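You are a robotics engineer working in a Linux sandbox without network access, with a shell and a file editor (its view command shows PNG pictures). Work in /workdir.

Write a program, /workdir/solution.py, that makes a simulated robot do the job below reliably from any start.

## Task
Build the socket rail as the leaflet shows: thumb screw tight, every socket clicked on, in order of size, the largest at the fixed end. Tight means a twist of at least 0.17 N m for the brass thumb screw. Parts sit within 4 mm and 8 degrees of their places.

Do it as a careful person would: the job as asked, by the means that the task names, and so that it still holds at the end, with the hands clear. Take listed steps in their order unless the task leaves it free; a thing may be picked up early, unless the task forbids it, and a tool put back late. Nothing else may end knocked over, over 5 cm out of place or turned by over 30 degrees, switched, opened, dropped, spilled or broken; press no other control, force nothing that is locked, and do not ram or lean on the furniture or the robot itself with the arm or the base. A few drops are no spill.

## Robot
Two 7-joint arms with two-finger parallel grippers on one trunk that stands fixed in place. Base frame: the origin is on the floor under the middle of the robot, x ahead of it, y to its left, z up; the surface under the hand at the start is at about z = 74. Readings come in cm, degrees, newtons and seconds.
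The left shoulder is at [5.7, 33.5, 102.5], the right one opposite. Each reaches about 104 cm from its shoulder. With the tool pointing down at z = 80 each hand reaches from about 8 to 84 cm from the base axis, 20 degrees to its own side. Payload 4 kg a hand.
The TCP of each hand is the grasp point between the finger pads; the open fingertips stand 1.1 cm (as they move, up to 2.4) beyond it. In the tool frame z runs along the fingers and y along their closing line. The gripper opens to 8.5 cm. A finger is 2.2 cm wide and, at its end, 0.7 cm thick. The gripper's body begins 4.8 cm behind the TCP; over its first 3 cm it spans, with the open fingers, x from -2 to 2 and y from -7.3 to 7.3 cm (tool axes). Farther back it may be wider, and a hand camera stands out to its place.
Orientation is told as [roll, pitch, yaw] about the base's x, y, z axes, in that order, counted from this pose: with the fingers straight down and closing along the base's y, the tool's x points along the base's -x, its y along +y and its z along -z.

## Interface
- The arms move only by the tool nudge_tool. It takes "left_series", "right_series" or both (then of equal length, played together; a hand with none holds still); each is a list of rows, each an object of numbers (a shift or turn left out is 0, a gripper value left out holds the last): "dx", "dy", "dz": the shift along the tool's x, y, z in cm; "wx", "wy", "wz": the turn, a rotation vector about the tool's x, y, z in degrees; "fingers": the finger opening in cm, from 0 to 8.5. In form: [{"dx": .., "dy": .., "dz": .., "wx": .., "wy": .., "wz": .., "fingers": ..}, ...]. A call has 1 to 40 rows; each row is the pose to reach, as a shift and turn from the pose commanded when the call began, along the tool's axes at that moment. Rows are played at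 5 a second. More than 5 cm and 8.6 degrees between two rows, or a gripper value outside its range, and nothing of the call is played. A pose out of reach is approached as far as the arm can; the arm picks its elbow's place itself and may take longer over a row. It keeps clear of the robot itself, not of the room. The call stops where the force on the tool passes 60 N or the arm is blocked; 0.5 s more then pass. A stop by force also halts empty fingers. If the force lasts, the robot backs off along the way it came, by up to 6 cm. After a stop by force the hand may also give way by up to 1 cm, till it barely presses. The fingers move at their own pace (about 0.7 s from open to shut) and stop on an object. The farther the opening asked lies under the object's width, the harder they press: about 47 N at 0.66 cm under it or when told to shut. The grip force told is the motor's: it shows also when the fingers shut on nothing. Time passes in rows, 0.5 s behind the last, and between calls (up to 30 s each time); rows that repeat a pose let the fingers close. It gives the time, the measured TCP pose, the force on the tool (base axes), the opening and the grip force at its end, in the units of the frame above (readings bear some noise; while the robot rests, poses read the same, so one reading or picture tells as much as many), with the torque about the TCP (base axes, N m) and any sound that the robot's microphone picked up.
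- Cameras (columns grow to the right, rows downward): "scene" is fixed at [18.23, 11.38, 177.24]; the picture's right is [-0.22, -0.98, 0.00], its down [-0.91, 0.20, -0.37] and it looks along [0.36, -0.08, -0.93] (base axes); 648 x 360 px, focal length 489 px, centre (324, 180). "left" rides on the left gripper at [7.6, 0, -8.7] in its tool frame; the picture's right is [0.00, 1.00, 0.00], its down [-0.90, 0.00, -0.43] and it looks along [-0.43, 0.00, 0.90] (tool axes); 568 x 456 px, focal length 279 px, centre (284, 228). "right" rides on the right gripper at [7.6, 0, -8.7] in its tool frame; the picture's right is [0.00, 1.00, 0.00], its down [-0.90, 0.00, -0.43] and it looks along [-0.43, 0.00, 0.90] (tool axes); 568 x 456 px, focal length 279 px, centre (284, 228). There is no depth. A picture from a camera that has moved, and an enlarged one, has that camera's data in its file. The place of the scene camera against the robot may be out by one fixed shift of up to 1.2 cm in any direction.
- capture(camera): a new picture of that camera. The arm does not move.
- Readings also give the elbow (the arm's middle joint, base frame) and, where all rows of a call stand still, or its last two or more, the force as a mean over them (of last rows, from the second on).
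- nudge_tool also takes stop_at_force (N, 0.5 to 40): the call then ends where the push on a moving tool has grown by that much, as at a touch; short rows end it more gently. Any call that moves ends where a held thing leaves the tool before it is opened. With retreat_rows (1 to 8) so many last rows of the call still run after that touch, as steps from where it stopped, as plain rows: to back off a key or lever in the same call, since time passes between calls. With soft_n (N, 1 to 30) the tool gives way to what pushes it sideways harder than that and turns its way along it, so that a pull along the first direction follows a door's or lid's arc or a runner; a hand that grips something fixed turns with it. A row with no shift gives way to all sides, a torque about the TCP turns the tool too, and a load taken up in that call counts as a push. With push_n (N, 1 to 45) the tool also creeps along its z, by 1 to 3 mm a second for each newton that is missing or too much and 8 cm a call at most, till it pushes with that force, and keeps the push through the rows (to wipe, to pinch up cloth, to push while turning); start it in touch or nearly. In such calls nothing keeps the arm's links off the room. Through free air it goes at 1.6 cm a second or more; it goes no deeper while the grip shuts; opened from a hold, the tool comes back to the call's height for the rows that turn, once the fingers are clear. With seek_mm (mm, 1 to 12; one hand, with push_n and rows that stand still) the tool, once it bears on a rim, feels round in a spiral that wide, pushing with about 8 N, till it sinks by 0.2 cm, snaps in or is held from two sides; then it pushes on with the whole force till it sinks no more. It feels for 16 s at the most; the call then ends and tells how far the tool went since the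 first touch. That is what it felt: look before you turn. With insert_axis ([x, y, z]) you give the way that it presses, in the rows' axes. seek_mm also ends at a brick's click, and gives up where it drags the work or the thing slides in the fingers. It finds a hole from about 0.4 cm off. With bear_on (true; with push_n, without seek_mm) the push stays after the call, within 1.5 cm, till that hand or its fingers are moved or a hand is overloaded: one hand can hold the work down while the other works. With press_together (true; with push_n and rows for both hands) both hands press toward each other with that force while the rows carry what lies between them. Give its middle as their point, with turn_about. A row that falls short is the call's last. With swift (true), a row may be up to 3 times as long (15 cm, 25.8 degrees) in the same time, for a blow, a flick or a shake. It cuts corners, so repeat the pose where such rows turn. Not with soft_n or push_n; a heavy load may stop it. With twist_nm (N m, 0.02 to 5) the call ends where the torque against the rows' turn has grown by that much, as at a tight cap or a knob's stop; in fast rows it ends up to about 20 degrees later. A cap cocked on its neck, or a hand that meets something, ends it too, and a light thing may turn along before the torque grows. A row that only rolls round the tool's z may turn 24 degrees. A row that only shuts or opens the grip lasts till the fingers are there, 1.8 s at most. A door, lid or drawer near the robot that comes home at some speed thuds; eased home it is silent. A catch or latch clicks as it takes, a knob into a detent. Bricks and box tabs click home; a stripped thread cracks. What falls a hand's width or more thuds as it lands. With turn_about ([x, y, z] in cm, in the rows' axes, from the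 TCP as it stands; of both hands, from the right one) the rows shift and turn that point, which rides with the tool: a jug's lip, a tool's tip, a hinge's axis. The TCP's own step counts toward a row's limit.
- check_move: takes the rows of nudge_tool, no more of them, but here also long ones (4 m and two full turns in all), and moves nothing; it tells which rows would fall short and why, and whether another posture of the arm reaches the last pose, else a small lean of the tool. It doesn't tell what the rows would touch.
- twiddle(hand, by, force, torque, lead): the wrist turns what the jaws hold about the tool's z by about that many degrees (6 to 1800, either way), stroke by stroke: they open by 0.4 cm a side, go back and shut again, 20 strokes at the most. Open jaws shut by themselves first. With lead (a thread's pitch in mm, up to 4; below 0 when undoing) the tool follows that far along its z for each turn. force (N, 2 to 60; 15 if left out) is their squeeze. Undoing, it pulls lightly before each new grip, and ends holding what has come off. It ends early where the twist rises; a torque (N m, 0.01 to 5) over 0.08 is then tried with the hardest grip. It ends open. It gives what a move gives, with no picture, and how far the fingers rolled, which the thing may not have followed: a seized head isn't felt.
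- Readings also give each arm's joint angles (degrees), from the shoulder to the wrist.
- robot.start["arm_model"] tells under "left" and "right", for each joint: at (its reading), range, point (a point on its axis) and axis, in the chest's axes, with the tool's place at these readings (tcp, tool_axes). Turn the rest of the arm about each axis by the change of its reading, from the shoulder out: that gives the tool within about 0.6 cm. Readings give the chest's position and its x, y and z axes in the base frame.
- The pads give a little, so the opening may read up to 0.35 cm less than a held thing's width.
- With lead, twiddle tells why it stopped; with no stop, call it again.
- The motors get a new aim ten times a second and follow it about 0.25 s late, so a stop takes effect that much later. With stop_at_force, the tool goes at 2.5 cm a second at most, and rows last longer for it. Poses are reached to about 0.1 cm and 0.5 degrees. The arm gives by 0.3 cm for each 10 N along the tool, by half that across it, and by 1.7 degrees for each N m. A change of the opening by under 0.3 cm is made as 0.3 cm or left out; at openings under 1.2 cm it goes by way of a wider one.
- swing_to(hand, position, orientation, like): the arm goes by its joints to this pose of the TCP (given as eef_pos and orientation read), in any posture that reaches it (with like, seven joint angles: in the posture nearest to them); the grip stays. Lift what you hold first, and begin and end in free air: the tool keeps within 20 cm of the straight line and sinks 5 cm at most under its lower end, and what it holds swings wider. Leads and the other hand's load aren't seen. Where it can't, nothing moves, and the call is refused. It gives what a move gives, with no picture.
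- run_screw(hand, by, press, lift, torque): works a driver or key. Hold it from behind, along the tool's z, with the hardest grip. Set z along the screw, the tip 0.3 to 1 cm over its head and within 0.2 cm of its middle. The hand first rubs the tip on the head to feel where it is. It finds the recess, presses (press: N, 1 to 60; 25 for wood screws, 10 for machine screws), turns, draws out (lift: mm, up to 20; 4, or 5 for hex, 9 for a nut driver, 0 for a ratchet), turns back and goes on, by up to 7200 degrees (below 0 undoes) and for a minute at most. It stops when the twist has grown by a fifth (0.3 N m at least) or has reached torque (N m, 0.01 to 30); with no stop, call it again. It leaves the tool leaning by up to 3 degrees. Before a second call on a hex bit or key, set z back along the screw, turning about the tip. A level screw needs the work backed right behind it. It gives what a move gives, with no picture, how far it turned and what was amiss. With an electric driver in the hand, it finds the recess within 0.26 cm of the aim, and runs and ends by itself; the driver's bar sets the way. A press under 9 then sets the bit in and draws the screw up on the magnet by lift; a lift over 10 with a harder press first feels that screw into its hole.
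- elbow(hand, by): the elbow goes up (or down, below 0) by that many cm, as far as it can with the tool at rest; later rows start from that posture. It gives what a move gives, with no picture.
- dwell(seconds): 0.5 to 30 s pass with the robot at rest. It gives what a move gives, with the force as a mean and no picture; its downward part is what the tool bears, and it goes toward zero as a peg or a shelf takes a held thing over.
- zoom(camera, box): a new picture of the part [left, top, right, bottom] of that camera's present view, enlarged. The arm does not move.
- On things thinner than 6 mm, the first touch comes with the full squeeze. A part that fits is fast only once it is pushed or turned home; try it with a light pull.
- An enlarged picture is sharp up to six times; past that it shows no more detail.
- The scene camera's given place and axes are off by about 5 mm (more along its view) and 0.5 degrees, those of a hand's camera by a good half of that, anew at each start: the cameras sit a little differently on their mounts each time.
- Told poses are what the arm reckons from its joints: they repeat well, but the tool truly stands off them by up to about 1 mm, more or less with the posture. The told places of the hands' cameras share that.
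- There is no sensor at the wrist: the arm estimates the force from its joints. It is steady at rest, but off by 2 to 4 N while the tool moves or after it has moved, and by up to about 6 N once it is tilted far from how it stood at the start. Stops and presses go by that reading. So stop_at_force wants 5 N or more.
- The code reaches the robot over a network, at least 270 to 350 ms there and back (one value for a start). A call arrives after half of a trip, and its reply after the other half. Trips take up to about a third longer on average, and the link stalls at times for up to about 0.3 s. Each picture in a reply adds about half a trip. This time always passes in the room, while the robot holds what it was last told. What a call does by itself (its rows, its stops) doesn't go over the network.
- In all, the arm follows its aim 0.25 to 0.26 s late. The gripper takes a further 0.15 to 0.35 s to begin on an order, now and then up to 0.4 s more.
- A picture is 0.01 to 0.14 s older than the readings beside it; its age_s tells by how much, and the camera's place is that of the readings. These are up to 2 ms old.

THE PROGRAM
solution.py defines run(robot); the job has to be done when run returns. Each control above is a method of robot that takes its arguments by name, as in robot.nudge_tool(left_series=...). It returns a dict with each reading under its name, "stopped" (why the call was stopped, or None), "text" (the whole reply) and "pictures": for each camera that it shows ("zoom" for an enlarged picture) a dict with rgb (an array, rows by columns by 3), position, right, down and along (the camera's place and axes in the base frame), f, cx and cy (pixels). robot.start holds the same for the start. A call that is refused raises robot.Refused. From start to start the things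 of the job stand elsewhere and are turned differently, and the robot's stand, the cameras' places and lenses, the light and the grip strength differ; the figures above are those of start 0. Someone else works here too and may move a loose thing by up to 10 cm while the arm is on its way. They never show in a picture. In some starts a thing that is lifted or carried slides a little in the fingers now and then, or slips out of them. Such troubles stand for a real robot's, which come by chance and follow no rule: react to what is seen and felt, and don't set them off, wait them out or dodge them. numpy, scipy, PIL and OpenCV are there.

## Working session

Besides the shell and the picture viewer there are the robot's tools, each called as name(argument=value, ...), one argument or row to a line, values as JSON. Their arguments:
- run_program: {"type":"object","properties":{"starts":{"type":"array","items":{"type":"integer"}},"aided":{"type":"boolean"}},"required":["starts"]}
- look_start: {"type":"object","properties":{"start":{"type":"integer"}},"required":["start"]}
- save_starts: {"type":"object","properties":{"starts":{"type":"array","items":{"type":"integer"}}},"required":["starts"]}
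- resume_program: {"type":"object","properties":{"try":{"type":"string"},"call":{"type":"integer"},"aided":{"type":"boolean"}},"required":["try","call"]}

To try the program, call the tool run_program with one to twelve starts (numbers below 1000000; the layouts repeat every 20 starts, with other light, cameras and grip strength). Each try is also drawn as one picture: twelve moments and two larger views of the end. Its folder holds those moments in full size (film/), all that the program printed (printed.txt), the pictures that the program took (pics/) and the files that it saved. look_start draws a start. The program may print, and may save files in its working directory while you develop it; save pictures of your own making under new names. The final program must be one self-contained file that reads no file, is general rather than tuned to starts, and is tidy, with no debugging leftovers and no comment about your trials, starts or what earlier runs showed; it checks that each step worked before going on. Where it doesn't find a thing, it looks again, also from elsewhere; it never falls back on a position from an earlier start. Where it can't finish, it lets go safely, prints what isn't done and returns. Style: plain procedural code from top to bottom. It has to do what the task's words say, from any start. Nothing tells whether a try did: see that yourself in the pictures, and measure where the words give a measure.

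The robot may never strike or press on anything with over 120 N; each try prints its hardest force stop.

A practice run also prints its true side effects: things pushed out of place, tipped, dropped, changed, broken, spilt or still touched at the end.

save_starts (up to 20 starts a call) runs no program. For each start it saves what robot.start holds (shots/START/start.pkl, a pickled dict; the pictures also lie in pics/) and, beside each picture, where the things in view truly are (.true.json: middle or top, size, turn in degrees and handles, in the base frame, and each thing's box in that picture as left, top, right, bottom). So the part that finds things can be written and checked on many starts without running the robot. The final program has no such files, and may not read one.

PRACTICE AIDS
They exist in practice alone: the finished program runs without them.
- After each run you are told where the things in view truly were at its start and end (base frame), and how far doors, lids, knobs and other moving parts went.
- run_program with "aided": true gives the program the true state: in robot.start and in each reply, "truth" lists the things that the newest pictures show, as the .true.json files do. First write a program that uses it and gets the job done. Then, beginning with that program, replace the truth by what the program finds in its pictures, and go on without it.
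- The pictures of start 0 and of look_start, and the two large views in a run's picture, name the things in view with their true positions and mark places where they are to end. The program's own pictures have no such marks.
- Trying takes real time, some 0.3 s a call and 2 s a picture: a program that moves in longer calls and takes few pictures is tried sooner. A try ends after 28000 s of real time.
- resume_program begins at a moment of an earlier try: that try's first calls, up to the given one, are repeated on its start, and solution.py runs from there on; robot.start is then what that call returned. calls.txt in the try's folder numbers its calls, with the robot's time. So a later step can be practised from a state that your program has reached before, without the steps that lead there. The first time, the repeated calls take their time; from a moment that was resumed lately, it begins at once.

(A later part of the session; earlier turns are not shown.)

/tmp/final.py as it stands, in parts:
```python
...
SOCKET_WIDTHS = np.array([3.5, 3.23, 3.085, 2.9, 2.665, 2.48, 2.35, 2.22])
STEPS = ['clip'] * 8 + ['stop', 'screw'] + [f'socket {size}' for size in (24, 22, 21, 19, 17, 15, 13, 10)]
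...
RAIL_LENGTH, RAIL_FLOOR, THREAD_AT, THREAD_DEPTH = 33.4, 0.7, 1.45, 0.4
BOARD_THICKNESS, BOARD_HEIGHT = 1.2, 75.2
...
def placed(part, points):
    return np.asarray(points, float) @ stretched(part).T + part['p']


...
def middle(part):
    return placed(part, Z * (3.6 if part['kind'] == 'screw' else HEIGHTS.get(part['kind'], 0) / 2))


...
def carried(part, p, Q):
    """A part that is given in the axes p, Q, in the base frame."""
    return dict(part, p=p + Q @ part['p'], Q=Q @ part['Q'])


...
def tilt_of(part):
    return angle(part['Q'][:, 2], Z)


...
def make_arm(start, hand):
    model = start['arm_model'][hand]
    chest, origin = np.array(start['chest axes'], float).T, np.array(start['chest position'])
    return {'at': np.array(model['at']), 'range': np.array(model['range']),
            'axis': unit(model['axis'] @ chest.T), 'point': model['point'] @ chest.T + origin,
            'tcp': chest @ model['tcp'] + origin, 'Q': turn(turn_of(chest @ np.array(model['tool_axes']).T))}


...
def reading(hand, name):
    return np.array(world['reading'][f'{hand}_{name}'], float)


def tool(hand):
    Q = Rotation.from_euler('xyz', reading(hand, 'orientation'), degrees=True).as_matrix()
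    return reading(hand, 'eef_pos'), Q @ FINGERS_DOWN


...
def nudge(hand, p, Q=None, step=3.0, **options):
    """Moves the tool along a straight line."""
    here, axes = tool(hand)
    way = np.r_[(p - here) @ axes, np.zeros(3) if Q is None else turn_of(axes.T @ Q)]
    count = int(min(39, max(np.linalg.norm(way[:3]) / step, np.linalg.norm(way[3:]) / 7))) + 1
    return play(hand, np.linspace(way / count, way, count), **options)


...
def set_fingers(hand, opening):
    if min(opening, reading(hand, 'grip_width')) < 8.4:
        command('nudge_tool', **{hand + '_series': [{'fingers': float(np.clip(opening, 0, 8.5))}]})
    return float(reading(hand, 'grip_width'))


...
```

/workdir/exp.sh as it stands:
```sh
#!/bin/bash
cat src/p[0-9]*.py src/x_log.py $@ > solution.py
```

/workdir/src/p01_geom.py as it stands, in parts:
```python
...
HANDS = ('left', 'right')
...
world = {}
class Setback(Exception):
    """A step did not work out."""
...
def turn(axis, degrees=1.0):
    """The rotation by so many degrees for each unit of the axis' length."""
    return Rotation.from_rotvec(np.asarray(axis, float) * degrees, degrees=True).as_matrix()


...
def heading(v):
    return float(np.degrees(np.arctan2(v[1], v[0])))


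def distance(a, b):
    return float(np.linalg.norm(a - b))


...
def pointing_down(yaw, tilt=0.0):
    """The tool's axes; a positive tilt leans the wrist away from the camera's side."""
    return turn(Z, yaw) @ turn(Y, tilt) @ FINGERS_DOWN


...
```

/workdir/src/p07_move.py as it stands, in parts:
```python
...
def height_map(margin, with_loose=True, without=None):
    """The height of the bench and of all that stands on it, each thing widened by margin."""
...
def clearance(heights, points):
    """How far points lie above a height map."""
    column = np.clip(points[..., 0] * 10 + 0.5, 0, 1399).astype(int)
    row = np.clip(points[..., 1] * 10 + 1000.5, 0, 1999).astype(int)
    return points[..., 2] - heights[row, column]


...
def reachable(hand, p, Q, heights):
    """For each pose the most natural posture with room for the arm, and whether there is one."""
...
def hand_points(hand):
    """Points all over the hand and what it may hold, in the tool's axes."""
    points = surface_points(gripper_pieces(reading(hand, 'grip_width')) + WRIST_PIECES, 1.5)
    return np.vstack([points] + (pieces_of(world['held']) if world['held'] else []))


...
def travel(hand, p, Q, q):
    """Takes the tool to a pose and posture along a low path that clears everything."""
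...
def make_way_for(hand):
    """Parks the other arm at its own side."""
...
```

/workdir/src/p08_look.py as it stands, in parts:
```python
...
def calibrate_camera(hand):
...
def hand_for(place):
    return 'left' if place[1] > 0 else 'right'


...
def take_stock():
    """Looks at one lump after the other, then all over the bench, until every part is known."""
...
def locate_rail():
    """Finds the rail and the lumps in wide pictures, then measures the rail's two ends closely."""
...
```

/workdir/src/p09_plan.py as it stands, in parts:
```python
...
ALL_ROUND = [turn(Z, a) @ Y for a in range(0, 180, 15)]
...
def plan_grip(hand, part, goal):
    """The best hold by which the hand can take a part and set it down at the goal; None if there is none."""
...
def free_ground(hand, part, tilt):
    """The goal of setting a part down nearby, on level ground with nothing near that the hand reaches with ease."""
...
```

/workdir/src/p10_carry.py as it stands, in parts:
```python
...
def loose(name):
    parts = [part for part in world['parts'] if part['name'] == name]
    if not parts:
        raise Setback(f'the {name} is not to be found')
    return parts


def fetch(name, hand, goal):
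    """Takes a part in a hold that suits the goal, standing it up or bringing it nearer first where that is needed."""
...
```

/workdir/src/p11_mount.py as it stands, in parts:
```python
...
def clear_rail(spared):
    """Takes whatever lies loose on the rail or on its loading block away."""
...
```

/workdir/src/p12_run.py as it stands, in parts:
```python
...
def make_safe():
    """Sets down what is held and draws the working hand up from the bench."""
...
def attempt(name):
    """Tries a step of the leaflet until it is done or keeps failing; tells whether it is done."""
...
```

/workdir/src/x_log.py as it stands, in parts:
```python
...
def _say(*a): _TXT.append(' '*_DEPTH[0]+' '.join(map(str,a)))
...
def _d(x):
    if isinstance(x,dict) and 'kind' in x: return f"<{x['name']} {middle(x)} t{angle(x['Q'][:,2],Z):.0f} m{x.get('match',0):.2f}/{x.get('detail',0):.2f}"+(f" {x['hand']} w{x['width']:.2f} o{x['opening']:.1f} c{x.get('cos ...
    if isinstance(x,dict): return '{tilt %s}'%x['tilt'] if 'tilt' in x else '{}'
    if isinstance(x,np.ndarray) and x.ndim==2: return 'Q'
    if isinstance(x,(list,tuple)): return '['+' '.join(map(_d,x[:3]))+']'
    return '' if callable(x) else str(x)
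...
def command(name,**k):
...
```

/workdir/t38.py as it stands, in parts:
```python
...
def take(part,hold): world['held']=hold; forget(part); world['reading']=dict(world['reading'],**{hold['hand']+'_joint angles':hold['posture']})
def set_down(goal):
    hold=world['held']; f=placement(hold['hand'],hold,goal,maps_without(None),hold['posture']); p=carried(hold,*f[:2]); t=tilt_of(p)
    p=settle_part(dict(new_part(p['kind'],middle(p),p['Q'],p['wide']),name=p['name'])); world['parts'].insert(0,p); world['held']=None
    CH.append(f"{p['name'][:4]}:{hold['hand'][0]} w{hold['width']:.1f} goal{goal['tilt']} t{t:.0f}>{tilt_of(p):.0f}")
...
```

```bash
cd /workdir; cat > e22.py <<'E'

_TRUTH=[None]; _cmd0=_cmd
def _cmd(name,**k):
    r=_cmd0(name,**k)
    if name in('zoom','capture') and r.get('truth'): _TRUTH[0]=r['truth']
    return r
_la=look_at
def look_at(place):
    k=len(_NOTES); _la(place); _NOTES[k]['truth']=_TRUTH[0]
    for p in world['parts']:
        if distance(middle(p)[:2],place[:2])<4.5:
            t=min(_TRUTH[0] or [None],key=lambda t:t and distance(middle(p),np.array(t['centre'])))
            if t: 
                bad=p['kind']=='lump' or p['kind'] not in t['name'] or abs(tilt_of(p)-t.get('tilt',0))>12
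                d=distance(middle(p),np.array(t['centre'])); _say('TRUTH','BAD' if bad and d<2.5 else '',_d(p),t['name'][:14],t.get('tilt'),'d %.2f'%d)
def _goal(name):
    rail=world['rail']; along=rail['Q'][:,0]
    if name.startswith('socket'):
        return 'left',{'spots':[placed(rail,[22,0,1.9])],'tilt':0,'yaws':[heading(along)],'leans':(-5,5),'pad spots':[(0,.5)],'grips':[(2.9*Z,y,SOCKET_WIDTHS[STEPS.index(name)-10],0) for y in ALL_ROUND]}
    if name=='screw': return 'right',{'spots':[placed(rail,[1.45,0,1.5])],'tilt':0,'yaws':range(0,360,15),'leans':(-47,5)}
    return 'right',{'spots':[placed(rail,[-3.1,0,RAIL_FLOOR])],'tilt':0,'along':along,'yaws':heading(along)+np.arange(0,360,90)}
def _drop(rng):
    hand=world['held']['hand']; rail=world['rail']
    for _ in range(60):
        at=placed(rail,[rng.uniform(-10,12) if hand=='right' else rng.uniform(12,34),rng.uniform(-12,5),0])
        Q=pointing_down(rng.uniform(0,360),rng.uniform(-45,70))@turn(X,rng.uniform(-25,25))
        p=at+Z*(rng.uniform(1.6,4)-clearance(height_map(2.0),hand_points(hand)@Q.T+at).min())
        q,good=reachable(hand,p[None],Q[None],height_map(2.0))
        if good[0]: break
    travel(hand,p,Q,q[0]); h=carried(world['held'],*tool(hand)); _say('DROP',_d(h)); world['place']=np.r_[middle(h)[:2],BOARD_HEIGHT+1.5]
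    world['held']=None; set_fingers(hand,8.5); nudge(hand,tool(hand)[0]+3*Z); command('dwell',seconds=1)
def _run(robot):
    global mount_runner,mount_screw,mount_socket
    world.clear()
    world.update(robot=robot, reading=robot.start, rail=None, parts=[], mounted=[], held=None, refused=[],
                 clicked=False, arms={hand: make_arm(robot.start, hand) for hand in HANDS},
                 pads={hand: {'p': np.zeros(3), 'Q': np.eye(3)} for hand in HANDS})
    world['parked'] = {hand: reading(hand, 'joint angles') for hand in HANDS}
    rng=np.random.default_rng(int(robot.start['pictures']['scene']['rgb'].sum()))
    for hand in HANDS:
        make_way_for(hand); calibrate_camera(hand)
    locate_rail(); world['place']=world['rail']['p']; take_stock()
    mode=['fetch']
    def trial(name):
        if name=='clip':
            odd=max(loose(name),key=tilt_of)
            if tilt_of(odd)>5:
                for o in loose(name):
                    if o is not odd: o['name']='clip.'
        try:
            if mode[0]=='fetch':
                clear_rail(lambda p:False); fetch(name,*_goal(name))
            else:
                part=loose(name)[0]; hand=hand_for(middle(part)); hold=plan_grip(hand,part,free_ground(hand,part,None))
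                if not hold: mode[0]='fetch'; raise Setback('no rough grip')
                take(part,hold)
        finally:
            for o in world['parts']: o['name']=o['name'].rstrip('.')
    mount_runner=mount_screw=mount_socket=trial
    fails=0
    for name in ['stop','clip','stop','screw','socket 13','stop','clip','socket 22','stop','screw']:
        for m in ('rough','rough','fetch'):
            if world['reading']['time']>2700 or fails>2: return
            mode[0]=m; _say('TRIAL',name,m,_d(loose(name)[0]) if any(p['name']==name for p in world['parts']) else None)
            if not attempt(name):
                print('FAILED',name,m); _say('FAILED'); fails+=1; make_safe(); break
            try:
                if m=='fetch' and name!='screw': set_down(free_ground(world['held']['hand'],carried(world['held'],*tool(world['held']['hand'])),0))
                else: _drop(rng); look_at(world['place']); take_stock()
            except Setback as e:
                print('drop:',e); make_safe(); look_at(world['place']); take_stock()
E
./exp.sh e22.py; python3 -c "import solution"; rm -rf __pycache__
```

```text
(no output)
```

run_program(
  starts=[160,182,204,225,250,292,341,386],
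  aided=true,
)

```text
start 160: the program ran to its end; ended at 2258 s after 1032 calls; force stops 0; side effects: none; picture: runs/019_start160/film.png
truly, at the start (base frame, cm): red rail clip middle [65.8, -2.1, 76.4], turned -4.0 degrees; red rail clip middle [72.9, 0.2, 76.4], turned 50.0 degrees; red rail clip middle [68.4, -36.5, 75.2], turned -107.0 degrees; red rail clip middle [59.8, -31.2, 76.4], turned 52.0 degrees; red rail clip middle [62.3, -13.0, 76.4], turned -149.0 degrees; red rail clip middle [63.7, 3.9, 76.4], turned -110.0 degrees; red rail clip middle [70.1, -28.3, 76.4], turned -80.0 degrees; red rail clip middle [78.8, -29.4, 76.0], turned -173.0 degrees; black rail stop middle [45.9, -7.0, 76.3], turned -133.0 degrees; twenty-four millimetre impact socket middle [62.2, 26.7, 77.1], turned -90.0 degrees; twenty-two millimetre impact socket middle [70.1, 8.3, 77.1], turned -36.0 degrees; twenty-one millimetre impact socket middle [69.9, 35.9, 76.7], turned -134.0 degrees; nineteen millimetre impact socket middle [62.2, 20.1, 77.1], turned -90.0 degrees; seventeen millimetre impact socket middle [60.8, 39.6, 75.3], turned -12.0 degrees; fifteen millimetre impact socket middle [68.8, 20.1, 77.1], turned -90.0 degrees; thirteen millimetre impact socket middle [60.7, 10.9, 76.4], turned -70.0 degrees
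truly, at the end (base frame, cm): red rail clip middle [68.4, 1.0, 76.4], turned -66.0 degrees; red rail clip middle [72.9, 0.2, 76.4], turned 50.0 degrees; red rail clip middle [68.4, -36.5, 75.2], turned -107.0 degrees; red rail clip middle [59.8, -31.2, 76.4], turned 52.0 degrees; red rail clip middle [59.7, 1.4, 76.4], turned 67.0 degrees; red rail clip middle [64.6, 8.5, 76.4], turned 99.0 degrees; red rail clip middle [70.1, -28.3, 76.4], turned -80.0 degrees; red rail clip middle [40.6, -11.5, 75.2], turned 0.0 degrees; black rail stop middle [61.7, -16.9, 76.3], turned -150.0 degrees; twenty-four millimetre impact socket middle [62.2, 26.7, 77.1], turned -90.0 degrees; twenty-two millimetre impact socket middle [40.5, 2.4, 75.9], turned 157.0 degrees; twenty-one millimetre impact socket middle [69.9, 35.9, 76.8], turned 127.0 degrees; nineteen millimetre impact socket middle [62.2, 20.1, 77.1], turned -90.0 degrees; seventeen millimetre impact socket middle [60.8, 39.6, 75.3], turned -12.0 degrees; fifteen millimetre impact socket middle [68.8, 20.1, 77.1], turned -90.0 degrees; thirteen millimetre impact socket middle [61.0, 10.0, 77.1], turned 128.0 degrees
drop: the stop slipped out of the fingers
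stop: the fingers closed to 0.0 cm on the stop
drop: the screw slipped out of the fingers
socket 22: the socket 22 slipped out of the fingers
calls 1032 views 255 cpu 109 {'swing_to': [431.0, 900.0, 1577.0], 'zoom': [207.0, 111.0, 0.0], 'capture': [48.0, 24.0, 0.0], 'nudge_tool': [323.0, 477.0, 643.0], 'dwell': [23.0, 20.0, 42.0]}

start 182: the program ran to its end; ended at 2177 s after 1028 calls; force stops 0; side effects: none; picture: runs/019_start182/film.png
truly, at the start (base frame, cm): red rail clip middle [58.0, -25.8, 76.4], turned -167.0 degrees; red rail clip middle [67.7, -18.8, 76.4], turned -161.0 degrees; red rail clip middle [62.9, -31.1, 76.4], turned 96.0 degrees; red rail clip middle [73.4, -26.9, 76.4], turned 17.0 degrees; red rail clip middle [73.4, 2.7, 76.4], turned -36.0 degrees; red rail clip middle [68.1, -6.7, 76.4], turned 151.0 degrees; red rail clip middle [75.2, -33.4, 76.4], turned 79.0 degrees; red rail clip middle [59.0, -38.4, 76.4], turned -10.0 degrees; black rail stop middle [47.9, -9.7, 76.3], turned -76.0 degrees; twenty-four millimetre impact socket middle [62.2, 21.7, 77.1], turned -90.0 degrees; twenty-two millimetre impact socket middle [71.3, 10.0, 77.1], turned -95.0 degrees; twenty-one millimetre impact socket middle [66.5, 34.1, 76.2], turned 68.0 degrees; nineteen millimetre impact socket middle [62.2, 15.1, 77.1], turned -90.0 degrees; seventeen millimetre impact socket middle [53.2, 39.9, 75.3], turned -51.0 degrees; fifteen millimetre impact socket middle [68.8, 15.1, 77.1], turned -90.0 degrees; thirteen millimetre impact socket middle [62.9, 3.6, 76.4], turned -108.0 degrees
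truly, at the end (base frame, cm): red rail clip middle [40.3, -17.2, 75.2], turned 149.0 degrees; red rail clip middle [67.7, -18.8, 76.4], turned -161.0 degrees; red rail clip middle [62.9, -31.1, 76.4], turned 96.0 degrees; red rail clip middle [73.4, -26.9, 76.4], turned 17.0 degrees; red rail clip middle [73.4, 2.7, 76.4], turned -36.0 degrees; red rail clip middle [60.7, -4.6, 76.4], turned 149.0 degrees; red rail clip middle [75.2, -33.4, 76.4], turned 79.0 degrees; red rail clip middle [59.1, -44.5, 75.2], turned -30.0 degrees; black rail stop middle [62.6, -22.9, 76.3], turned 37.0 degrees; twenty-four millimetre impact socket middle [62.2, 21.7, 77.1], turned -90.0 degrees; twenty-two millimetre impact socket middle [62.5, 8.4, 77.1], turned -101.0 degrees; twenty-one millimetre impact socket middle [66.5, 34.2, 76.2], turned 65.0 degrees; nineteen millimetre impact socket middle [62.2, 15.1, 77.1], turned -90.0 degrees; seventeen millimetre impact socket middle [53.2, 39.9, 75.3], turned -51.0 degrees; fifteen millimetre impact socket middle [68.8, 15.1, 77.1], turned -90.0 degrees; thirteen millimetre impact socket middle [49.0, 21.8, 77.1], turned -7.0 degrees
stop: the stop is not where it was
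calls 1028 views 238 cpu 98 {'swing_to': [421.0, 864.0, 1454.0], 'zoom': [198.0, 132.0, 0.0], 'capture': [40.0, 25.0, 0.0], 'nudge_tool': [347.0, 498.0, 682.0], 'dwell': [22.0, 19.0, 40.0]}

start 204: the program ran to its end; ended at 2615 s after 1146 calls; force stops 0; side effects: none; picture: runs/019_start204/film.png
truly, at the start (base frame, cm): red rail clip middle [73.6, -13.9, 76.4], turned -131.0 degrees; red rail clip middle [67.0, 2.5, 76.4], turned -64.0 degrees; red rail clip middle [58.8, -20.8, 76.4], turned -39.0 degrees; red rail clip middle [65.4, -28.7, 76.4], turned 139.0 degrees; red rail clip middle [74.4, 0.3, 76.4], turned -139.0 degrees; red rail clip middle [61.0, 3.8, 76.4], turned -55.0 degrees; red rail clip middle [68.4, -17.7, 76.4], turned -90.0 degrees; red rail clip middle [72.8, -25.4, 76.4], turned -126.0 degrees; black rail stop middle [56.3, -32.4, 75.4], turned 22.0 degrees; twenty-four millimetre impact socket middle [60.9, 34.0, 77.1], turned -11.0 degrees; twenty-two millimetre impact socket middle [66.8, 13.6, 77.1], turned 9.0 degrees; twenty-one millimetre impact socket middle [70.2, 40.2, 76.7], turned -45.0 degrees; nineteen millimetre impact socket middle [60.0, 25.9, 76.6], turned -105.0 degrees; seventeen millimetre impact socket middle [58.8, 40.9, 76.5], turned 33.0 degrees; fifteen millimetre impact socket middle [68.8, 27.8, 76.4], turned -81.0 degrees; thirteen millimetre impact socket middle [59.3, 17.5, 76.4], turned -12.0 degrees
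truly, at the end (base frame, cm): red rail clip middle [73.6, -13.9, 76.4], turned -131.0 degrees; red rail clip middle [67.0, 2.5, 76.4], turned -64.0 degrees; red rail clip middle [63.7, -11.4, 76.4], turned -13.0 degrees; red rail clip middle [65.6, -26.1, 76.4], turned 150.0 degrees; red rail clip middle [74.4, 0.3, 76.4], turned -139.0 degrees; red rail clip middle [60.7, 4.2, 76.4], turned -46.0 degrees; red rail clip middle [68.4, -17.7, 76.4], turned -90.0 degrees; red rail clip middle [72.8, -25.4, 76.4], turned -126.0 degrees; black rail stop middle [40.5, -6.0, 75.1], turned 150.0 degrees; twenty-four millimetre impact socket middle [60.9, 34.0, 77.1], turned -11.0 degrees; twenty-two millimetre impact socket middle [40.6, 21.5, 75.9], turned 166.0 degrees; twenty-one millimetre impact socket middle [70.2, 40.2, 76.8], turned 52.0 degrees; nineteen millimetre impact socket middle [59.1, 26.1, 76.6], turned 163.0 degrees; seventeen millimetre impact socket middle [58.8, 40.9, 76.5], turned 119.0 degrees; fifteen millimetre impact socket middle [68.8, 27.8, 76.5], turned 32.0 degrees; thirteen millimetre impact socket middle [61.0, 17.5, 77.1], turned -102.0 degrees
screw: the screw slipped out of the fingers
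screw: the screw slipped out of the fingers
drop: the screw slipped out of the fingers
stop: no rough grip
calls 1146 views 270 cpu 108 {'swing_to': [468.0, 1091.0, 1779.0], 'zoom': [222.0, 128.0, 0.0], 'capture': [48.0, 30.0, 0.0], 'nudge_tool': [384.0, 586.0, 795.0], 'dwell': [24.0, 23.0, 46.0]}

start 225: the program ran to its end; ended at 2084 s after 964 calls; force stops 0; side effects: none; picture: runs/019_start225/film.png
truly, at the start (base frame, cm): red rail clip middle [65.4, -12.8, 76.4], turned -59.0 degrees; red rail clip middle [71.4, -18.0, 76.4], turned -144.0 degrees; red rail clip middle [62.2, -22.7, 76.4], turned -90.0 degrees; red rail clip middle [66.6, -27.8, 76.4], turned -166.0 degrees; red rail clip middle [65.9, 6.8, 76.4], turned 122.0 degrees; red rail clip middle [62.4, -1.3, 76.4], turned 75.0 degrees; red rail clip middle [73.4, -35.0, 76.2], turned -42.0 degrees; red rail clip middle [68.0, -33.5, 76.4], turned 107.0 degrees; black rail stop middle [56.3, -35.3, 75.8], turned -126.0 degrees; twenty-four millimetre impact socket middle [59.7, 26.4, 77.1], turned 52.0 degrees; twenty-two millimetre impact socket middle [73.0, 18.0, 77.1], turned 112.0 degrees; twenty-one millimetre impact socket middle [68.4, 37.5, 76.7], turned -177.0 degrees; nineteen millimetre impact socket middle [62.2, 20.1, 77.1], turned -90.0 degrees; seventeen millimetre impact socket middle [65.3, 31.7, 76.5], turned 154.0 degrees; fifteen millimetre impact socket middle [68.1, 22.3, 76.4], turned 178.0 degrees; thirteen millimetre impact socket middle [62.6, 15.4, 76.4], turned -43.0 degrees
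truly, at the end (base frame, cm): red rail clip middle [40.6, -10.0, 75.2], turned 30.0 degrees; red rail clip middle [71.6, -18.1, 76.4], turned -142.0 degrees; red rail clip middle [62.7, -23.0, 76.4], turned -83.0 degrees; red rail clip middle [66.6, -27.8, 76.4], turned -166.0 degrees; red rail clip middle [65.9, 6.8, 76.4], turned 123.0 degrees; red rail clip middle [61.9, 1.3, 76.4], turned 80.0 degrees; red rail clip middle [63.5, -39.6, 75.2], turned 150.0 degrees; red rail clip middle [68.0, -33.5, 76.4], turned 108.0 degrees; black rail stop middle [40.6, -19.0, 75.1], turned 30.0 degrees; twenty-four millimetre impact socket middle [59.7, 26.4, 77.1], turned 52.0 degrees; twenty-two millimetre impact socket middle [40.6, 10.5, 75.9], turned -157.0 degrees; nineteen millimetre impact socket middle [62.2, 20.1, 77.1], turned -90.0 degrees; fifteen millimetre impact socket middle [68.4, 26.0, 76.5], turned 85.0 degrees; thirteen millimetre impact socket middle [62.6, 12.9, 77.1], turned -78.0 degrees; ten millimetre impact socket middle [72.1, 27.7, 76.3], turned 52.0 degrees; brass thumb screw middle [53.1, -19.4, 76.5], turned -111.0 degrees
calls 964 views 233 cpu 113 {'swing_to': [404.0, 882.0, 1439.0], 'zoom': [193.0, 101.0, 0.0], 'capture': [40.0, 21.0, 0.0], 'nudge_tool': [305.0, 436.0, 604.0], 'dwell': [22.0, 19.0, 40.0]}

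start 250: the program ran to its end; ended at 2749 s after 1226 calls; force stops 0; side effects: none; picture: runs/019_start250/film.png
truly, at the start (base frame, cm): red rail clip middle [62.4, 2.7, 76.4], turned -88.0 degrees; red rail clip middle [59.6, -12.6, 76.4], turned 167.0 degrees; red rail clip middle [65.9, -30.8, 75.7], turned -1.0 degrees; red rail clip middle [75.8, -30.2, 76.0], turned -23.0 degrees; red rail clip middle [63.0, 8.9, 76.4], turned 154.0 degrees; red rail clip middle [72.8, -9.4, 76.4], turned -86.0 degrees; red rail clip middle [57.0, -31.1, 75.2], turned 179.0 degrees; red rail clip middle [64.7, -23.0, 76.4], turned -47.0 degrees; black rail stop middle [42.5, -8.9, 75.3], turned 169.0 degrees; twenty-four millimetre impact socket middle [63.4, 33.3, 77.1], turned 136.0 degrees; twenty-two millimetre impact socket middle [69.8, 14.2, 77.1], turned -55.0 degrees; twenty-one millimetre impact socket middle [68.2, 39.1, 76.7], turned -120.0 degrees; nineteen millimetre impact socket middle [62.2, 25.1, 77.1], turned -90.0 degrees; seventeen millimetre impact socket middle [61.8, 41.1, 76.5], turned -167.0 degrees; fifteen millimetre impact socket middle [67.5, 21.8, 76.4], turned -58.0 degrees; thirteen millimetre impact socket middle [61.4, 19.4, 76.4], turned 95.0 degrees
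truly, at the end (base frame, cm): red rail clip middle [62.0, -2.0, 76.4], turned -82.0 degrees; red rail clip middle [60.7, -11.0, 76.4], turned 81.0 degrees; red rail clip middle [57.1, -18.5, 76.4], turned 90.0 degrees; red rail clip middle [75.8, -31.4, 75.2], turned -44.0 degrees; red rail clip middle [58.7, 14.5, 76.4], turned 98.0 degrees; red rail clip middle [72.8, -9.4, 76.4], turned -86.0 degrees; red rail clip middle [57.1, -34.6, 75.2], turned 180.0 degrees; red rail clip middle [64.7, -23.0, 76.4], turned -46.0 degrees; black rail stop middle [40.6, 18.1, 75.1], turned 60.0 degrees; twenty-four millimetre impact socket middle [63.4, 33.3, 77.1], turned 136.0 degrees; twenty-two millimetre impact socket middle [40.5, 11.0, 75.9], turned -166.0 degrees; twenty-one millimetre impact socket middle [68.2, 39.1, 76.8], turned 137.0 degrees; nineteen millimetre impact socket middle [62.2, 25.1, 77.1], turned -90.0 degrees; seventeen millimetre impact socket middle [61.8, 41.1, 76.5], turned 102.0 degrees; fifteen millimetre impact socket middle [67.9, 21.9, 76.5], turned 35.0 degrees; thirteen millimetre impact socket middle [61.0, 4.9, 77.1], turned 27.0 degrees
stop: the stop is not where it was
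stop: the fingers closed to 2.8 cm on the stop
clip: the clip slipped out of the fingers
stop: the stop is not to be found
calls 1226 views 371 cpu 168 {'swing_to': [553.0, 1155.0, 2125.0], 'zoom': [287.0, 157.0, 0.0], 'capture': [84.0, 44.0, 0.0], 'nudge_tool': [284.0, 480.0, 592.0], 'dwell': [18.0, 18.0, 34.0]}

start 292: the program ran to its end; ended at 3420 s after 1551 calls; force stops 0; side effects: none; picture: runs/019_start292/film.png
truly, at the start (base frame, cm): red rail clip middle [63.6, -11.7, 76.4], turned -86.0 degrees; red rail clip middle [72.4, 13.5, 76.4], turned 6.0 degrees; red rail clip middle [67.2, -20.4, 76.4], turned 107.0 degrees; red rail clip middle [82.6, -27.1, 76.4], turned 46.0 degrees; red rail clip middle [79.3, 13.9, 76.4], turned -32.0 degrees; red rail clip middle [64.1, 5.4, 76.4], turned 93.0 degrees; red rail clip middle [68.2, -26.8, 76.4], turned -94.0 degrees; red rail clip middle [75.6, -29.9, 76.2], turned -127.0 degrees; black rail stop middle [52.5, -6.5, 76.3], turned -147.0 degrees; twenty-four millimetre impact socket middle [67.2, 31.7, 77.1], turned -90.0 degrees; twenty-two millimetre impact socket middle [73.8, 18.5, 77.1], turned -90.0 degrees; twenty-one millimetre impact socket middle [71.9, 41.1, 76.7], turned -76.0 degrees; nineteen millimetre impact socket middle [67.2, 25.1, 77.1], turned -90.0 degrees; seventeen millimetre impact socket middle [64.4, 37.7, 76.5], turned -81.0 degrees; fifteen millimetre impact socket middle [71.7, 24.0, 76.4], turned 11.0 degrees; thirteen millimetre impact socket middle [65.1, 19.8, 76.4], turned -27.0 degrees
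truly, at the end (base frame, cm): red rail clip middle [45.5, -11.8, 75.2], turned -86.0 degrees; red rail clip middle [72.4, 13.5, 76.4], turned 6.0 degrees; red rail clip middle [67.2, -20.4, 76.4], turned 107.0 degrees; red rail clip middle [82.6, -27.1, 76.4], turned 46.0 degrees; red rail clip middle [79.3, 13.9, 76.4], turned -32.0 degrees; red rail clip middle [45.5, 5.6, 75.2], turned 90.0 degrees; red rail clip middle [68.2, -26.8, 76.4], turned -94.0 degrees; red rail clip middle [74.3, -7.3, 76.4], turned -8.0 degrees; black rail stop middle [50.9, -34.5, 75.1], turned 0.0 degrees; twenty-four millimetre impact socket middle [67.2, 31.7, 77.1], turned -90.0 degrees; twenty-two millimetre impact socket middle [73.8, 18.5, 77.1], turned -90.0 degrees; twenty-one millimetre impact socket middle [71.9, 41.1, 76.7], turned -76.0 degrees; nineteen millimetre impact socket middle [67.2, 25.1, 77.1], turned -90.0 degrees; seventeen millimetre impact socket middle [64.4, 37.7, 76.5], turned -81.0 degrees; fifteen millimetre impact socket middle [71.7, 24.0, 76.4], turned 11.0 degrees; thirteen millimetre impact socket middle [25.6, -14.9, 75.2], turned -159.0 degrees
socket 13: the socket 13 is not to be found
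socket 13: the socket 13 is not to be found
socket 13: the socket 13 is not to be found
socket 13: the socket 13 is not to be found
socket 13: the socket 13 is not to be found
FAILED socket 13 rough
calls 1551 views 615 cpu 187 {'swing_to': [786.0, 1700.0, 3115.0], 'zoom': [443.0, 275.0, 0.0], 'capture': [172.0, 105.0, 0.0], 'nudge_tool': [140.0, 206.0, 285.0], 'dwell': [10.0, 10.0, 19.0]}

start 341: the program ran to its end; ended at 3326 s after 1549 calls; force stops 0; side effects: rail socket on the floor; picture: runs/019_start341/film.png
truly, at the start (base frame, cm): red rail clip middle [68.3, 3.9, 76.4], turned 177.0 degrees; red rail clip middle [64.8, -10.6, 76.4], turned 42.0 degrees; red rail clip middle [74.9, -28.0, 76.4], turned 25.0 degrees; red rail clip middle [76.4, -37.8, 76.4], turned 48.0 degrees; red rail clip middle [74.4, -18.5, 76.4], turned -140.0 degrees; red rail clip middle [64.0, -3.5, 76.4], turned -159.0 degrees; red rail clip middle [60.7, -40.1, 76.1], turned 74.0 degrees; red rail clip middle [65.7, -33.5, 76.4], turned 66.0 degrees; black rail stop middle [44.4, -25.8, 75.8], turned -127.0 degrees; twenty-four millimetre impact socket middle [64.0, 21.7, 77.1], turned 99.0 degrees; twenty-two millimetre impact socket middle [68.8, 8.5, 77.1], turned -90.0 degrees; twenty-one millimetre impact socket middle [67.9, 34.9, 75.5], turned 104.0 degrees; nineteen millimetre impact socket middle [59.9, 14.5, 76.6], turned -87.0 degrees; seventeen millimetre impact socket middle [61.2, 32.0, 76.5], turned -170.0 degrees; fifteen millimetre impact socket middle [71.8, 15.3, 76.4], turned 36.0 degrees; thirteen millimetre impact socket middle [62.2, 5.8, 76.4], turned 147.0 degrees
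truly, at the end (base frame, cm): red rail clip middle [68.3, 3.9, 76.4], turned 177.0 degrees; red rail clip middle [65.3, -10.2, 76.4], turned 42.0 degrees; red rail clip middle [74.9, -28.0, 76.4], turned 25.0 degrees; red rail clip middle [76.4, -37.8, 76.4], turned 48.0 degrees; red rail clip middle [74.4, -18.5, 76.4], turned -140.0 degrees; red rail clip middle [67.1, -26.0, 76.4], turned -180.0 degrees; red rail clip middle [64.2, -17.3, 76.4], turned 103.0 degrees; red rail clip middle [65.7, -33.5, 76.4], turned 66.0 degrees; black rail stop middle [40.5, -18.4, 75.1], turned 120.0 degrees; twenty-four millimetre impact socket middle [64.0, 21.7, 77.1], turned 99.0 degrees; twenty-two millimetre impact socket middle [68.8, 8.5, 77.1], turned -90.0 degrees; twenty-one millimetre impact socket middle [67.9, 34.9, 75.5], turned 104.0 degrees; nineteen millimetre impact socket middle [59.9, 14.5, 76.6], turned -87.0 degrees; seventeen millimetre impact socket middle [61.2, 32.0, 76.5], turned -170.0 degrees; fifteen millimetre impact socket middle [71.8, 15.3, 76.4], turned 36.0 degrees; ten millimetre impact socket middle [72.3, 25.8, 76.3], turned -163.0 degrees
drop: the stop slipped out of the fingers
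socket 13: the socket 13 is not to be found
socket 13: the socket 13 is not to be found
socket 13: the socket 13 is not to be found
socket 13: the socket 13 is not to be found
socket 13: the socket 13 is not to be found
FAILED socket 13 rough
calls 1549 views 612 cpu 202 {'swing_to': [805.0, 1645.0, 3068.0], 'zoom': [432.0, 249.0, 0.0], 'capture': [180.0, 102.0, 0.0], 'nudge_tool': [122.0, 172.0, 241.0], 'dwell': [10.0, 10.0, 19.0]}

start 386: the program ran to its end; ended at 2618 s after 1194 calls; force stops 0; side effects: none; picture: runs/019_start386/film.png
truly, at the start (base frame, cm): red rail clip middle [65.9, -8.8, 76.4], turned 149.0 degrees; red rail clip middle [76.3, -15.0, 76.4], turned 158.0 degrees; red rail clip middle [69.9, -46.4, 75.7], turned -90.0 degrees; red rail clip middle [64.2, -39.0, 76.4], turned 101.0 degrees; red rail clip middle [77.7, -5.2, 76.4], turned 24.0 degrees; red rail clip middle [69.6, -20.0, 76.4], turned -35.0 degrees; red rail clip middle [75.6, -34.3, 76.4], turned 7.0 degrees; red rail clip middle [84.2, -40.5, 75.9], turned 0.0 degrees; black rail stop middle [48.3, -34.5, 75.1], turned -55.0 degrees; twenty-four millimetre impact socket middle [67.2, 16.7, 77.1], turned -90.0 degrees; twenty-two millimetre impact socket middle [76.0, 0.4, 77.1], turned 151.0 degrees; twenty-one millimetre impact socket middle [73.2, 36.7, 75.6], turned -118.0 degrees; nineteen millimetre impact socket middle [63.9, 7.6, 76.6], turned -83.0 degrees; seventeen millimetre impact socket middle [64.2, 22.6, 76.5], turned 10.0 degrees; fifteen millimetre impact socket middle [75.9, 9.8, 76.4], turned -55.0 degrees; thirteen millimetre impact socket middle [67.2, 3.5, 77.1], turned -90.0 degrees
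truly, at the end (base frame, cm): red rail clip middle [65.9, -8.8, 76.4], turned 149.0 degrees; red rail clip middle [76.3, -15.0, 76.4], turned 158.0 degrees; red rail clip middle [71.0, -10.9, 76.4], turned 164.0 degrees; red rail clip middle [64.2, -39.0, 76.4], turned 101.0 degrees; red rail clip middle [77.7, -5.2, 76.4], turned 24.0 degrees; red rail clip middle [73.2, -28.8, 76.4], turned -37.0 degrees; red rail clip middle [75.8, -34.4, 76.4], turned 7.0 degrees; red rail clip middle [66.2, -12.8, 76.4], turned -27.0 degrees; black rail stop middle [45.6, -26.5, 75.1], turned -180.0 degrees; twenty-four millimetre impact socket middle [67.2, 16.7, 77.1], turned -90.0 degrees; twenty-two millimetre impact socket middle [57.0, 18.6, 77.1], turned 53.0 degrees; twenty-one millimetre impact socket middle [73.2, 36.7, 75.6], turned -118.0 degrees; nineteen millimetre impact socket middle [63.6, 7.5, 76.6], turned -174.0 degrees; seventeen millimetre impact socket middle [64.2, 22.6, 76.5], turned 10.0 degrees; fifteen millimetre impact socket middle [75.9, 9.8, 76.5], turned 135.0 degrees; thirteen millimetre impact socket middle [45.6, -10.5, 75.9], turned 98.0 degrees
clip: the clip is not where it was
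drop: the screw slipped out of the fingers
drop: the clip slipped out of the fingers
calls 1194 views 327 cpu 127 {'swing_to': [519.0, 1144.0, 1934.0], 'zoom': [253.0, 146.0, 0.0], 'capture': [74.0, 38.0, 0.0], 'nudge_tool': [325.0, 451.0, 645.0], 'dwell': [23.0, 23.0, 42.0]}
```

```bash
cd /workdir; for s in 160 182 204 225 250 292 341 386; do echo "== $s  trials $(grep -c TRIAL runs/019_start$s/trace.txt) truth $(grep -c TRUTH runs/019_start$s/trace.txt)"; grep -n "BAD" runs/019_start$s/trace.txt | cut -c1-150 | head -14; done; echo; grep -h "TRUTH" runs/019_start*/trace.txt | grep -v BAD | python3 -c "
import sys,re,collections
C=collections.Counter()
for l in sys.stdin:
    m=re.search(r'<(\w+).* t(\d+) m',l); C[m[1],int(round(int(m[2])/10)*10)]+=1
print(sorted(C.items()))"
```

```text
== 160  trials 30 truth 52
== 182  trials 30 truth 47
== 204  trials 30 truth 59
== 225  trials 30 truth 59
515: TRUTH BAD <lump [68.42 26.15 76.27] t0 m0.00/0.00> fifteen millim 90 d 0.27
749:TRUTH BAD <lump [58.65 16.97 77.14] t0 m0.00/0.00> twenty-two mil 0 d 0.18
== 250  trials 24 truth 103
736:TRUTH BAD <lump [64.87 22.83 77.16] t0 m0.00/0.00> black rail sto 90 d 0.95
744: TRUTH BAD <lump [64.32 23.18 76.56] t0 m0.00/0.00> black rail sto 90 d 0.06
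753: TRUTH BAD <lump [64.56 22.95 76.97] t0 m0.00/0.00> black rail sto 90 d 0.59
836: TRUTH BAD <lump [64.28 23.19 76.55] t0 m0.00/0.00> black rail sto 90 d 0.06
844: TRUTH BAD <lump [64.55 23.03 77.04] t0 m0.00/0.00> black rail sto 90 d 0.62
890: TRUTH BAD <lump [64.29 23.19 76.51] t0 m0.00/0.00> black rail sto 90 d 0.02
897: TRUTH BAD <lump [64.9  22.73 76.97] t0 m0.00/0.00> black rail sto 90 d 0.90
981: TRUTH BAD <lump [64.28 23.21 76.55] t0 m0.00/0.00> black rail sto 90 d 0.05
989: TRUTH BAD <lump [64.55 23.06 77.02] t0 m0.00/0.00> black rail sto 90 d 0.59
== 292  trials 14 truth 133
== 341  trials 14 truth 133
== 386  trials 30 truth 70
614: TRUTH BAD <lump [ 44.13 -15.61  75.83] t0 m0.00/0.00> thirteen milli 90 d 1.09

[(('clip', 0), 241), (('clip', 10), 2), (('clip', 20), 2), (('clip', 30), 5), (('clip', 40), 1), (('clip', 140), 1), (('lump', 0), 7), (('screw', 50), 1), (('screw', 60), 1), (('screw', 70), 15), (('screw', 80), 1), (('screw', 90), 52), (('screw', 100), 2), (('screw', 160), 1), (('screw', 180), 6), (('socket', 0), 64), (('socket', 90), 144), (('socket', 120), 1), (('socket', 180), 1), (('stop', 0), 48), (('stop', 20), 2), (('stop', 30), 2), (('stop', 80), 1), (('stop', 90), 16), (('stop', 100), 15), (('stop', 150), 1), (('stop', 180), 11)]
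```

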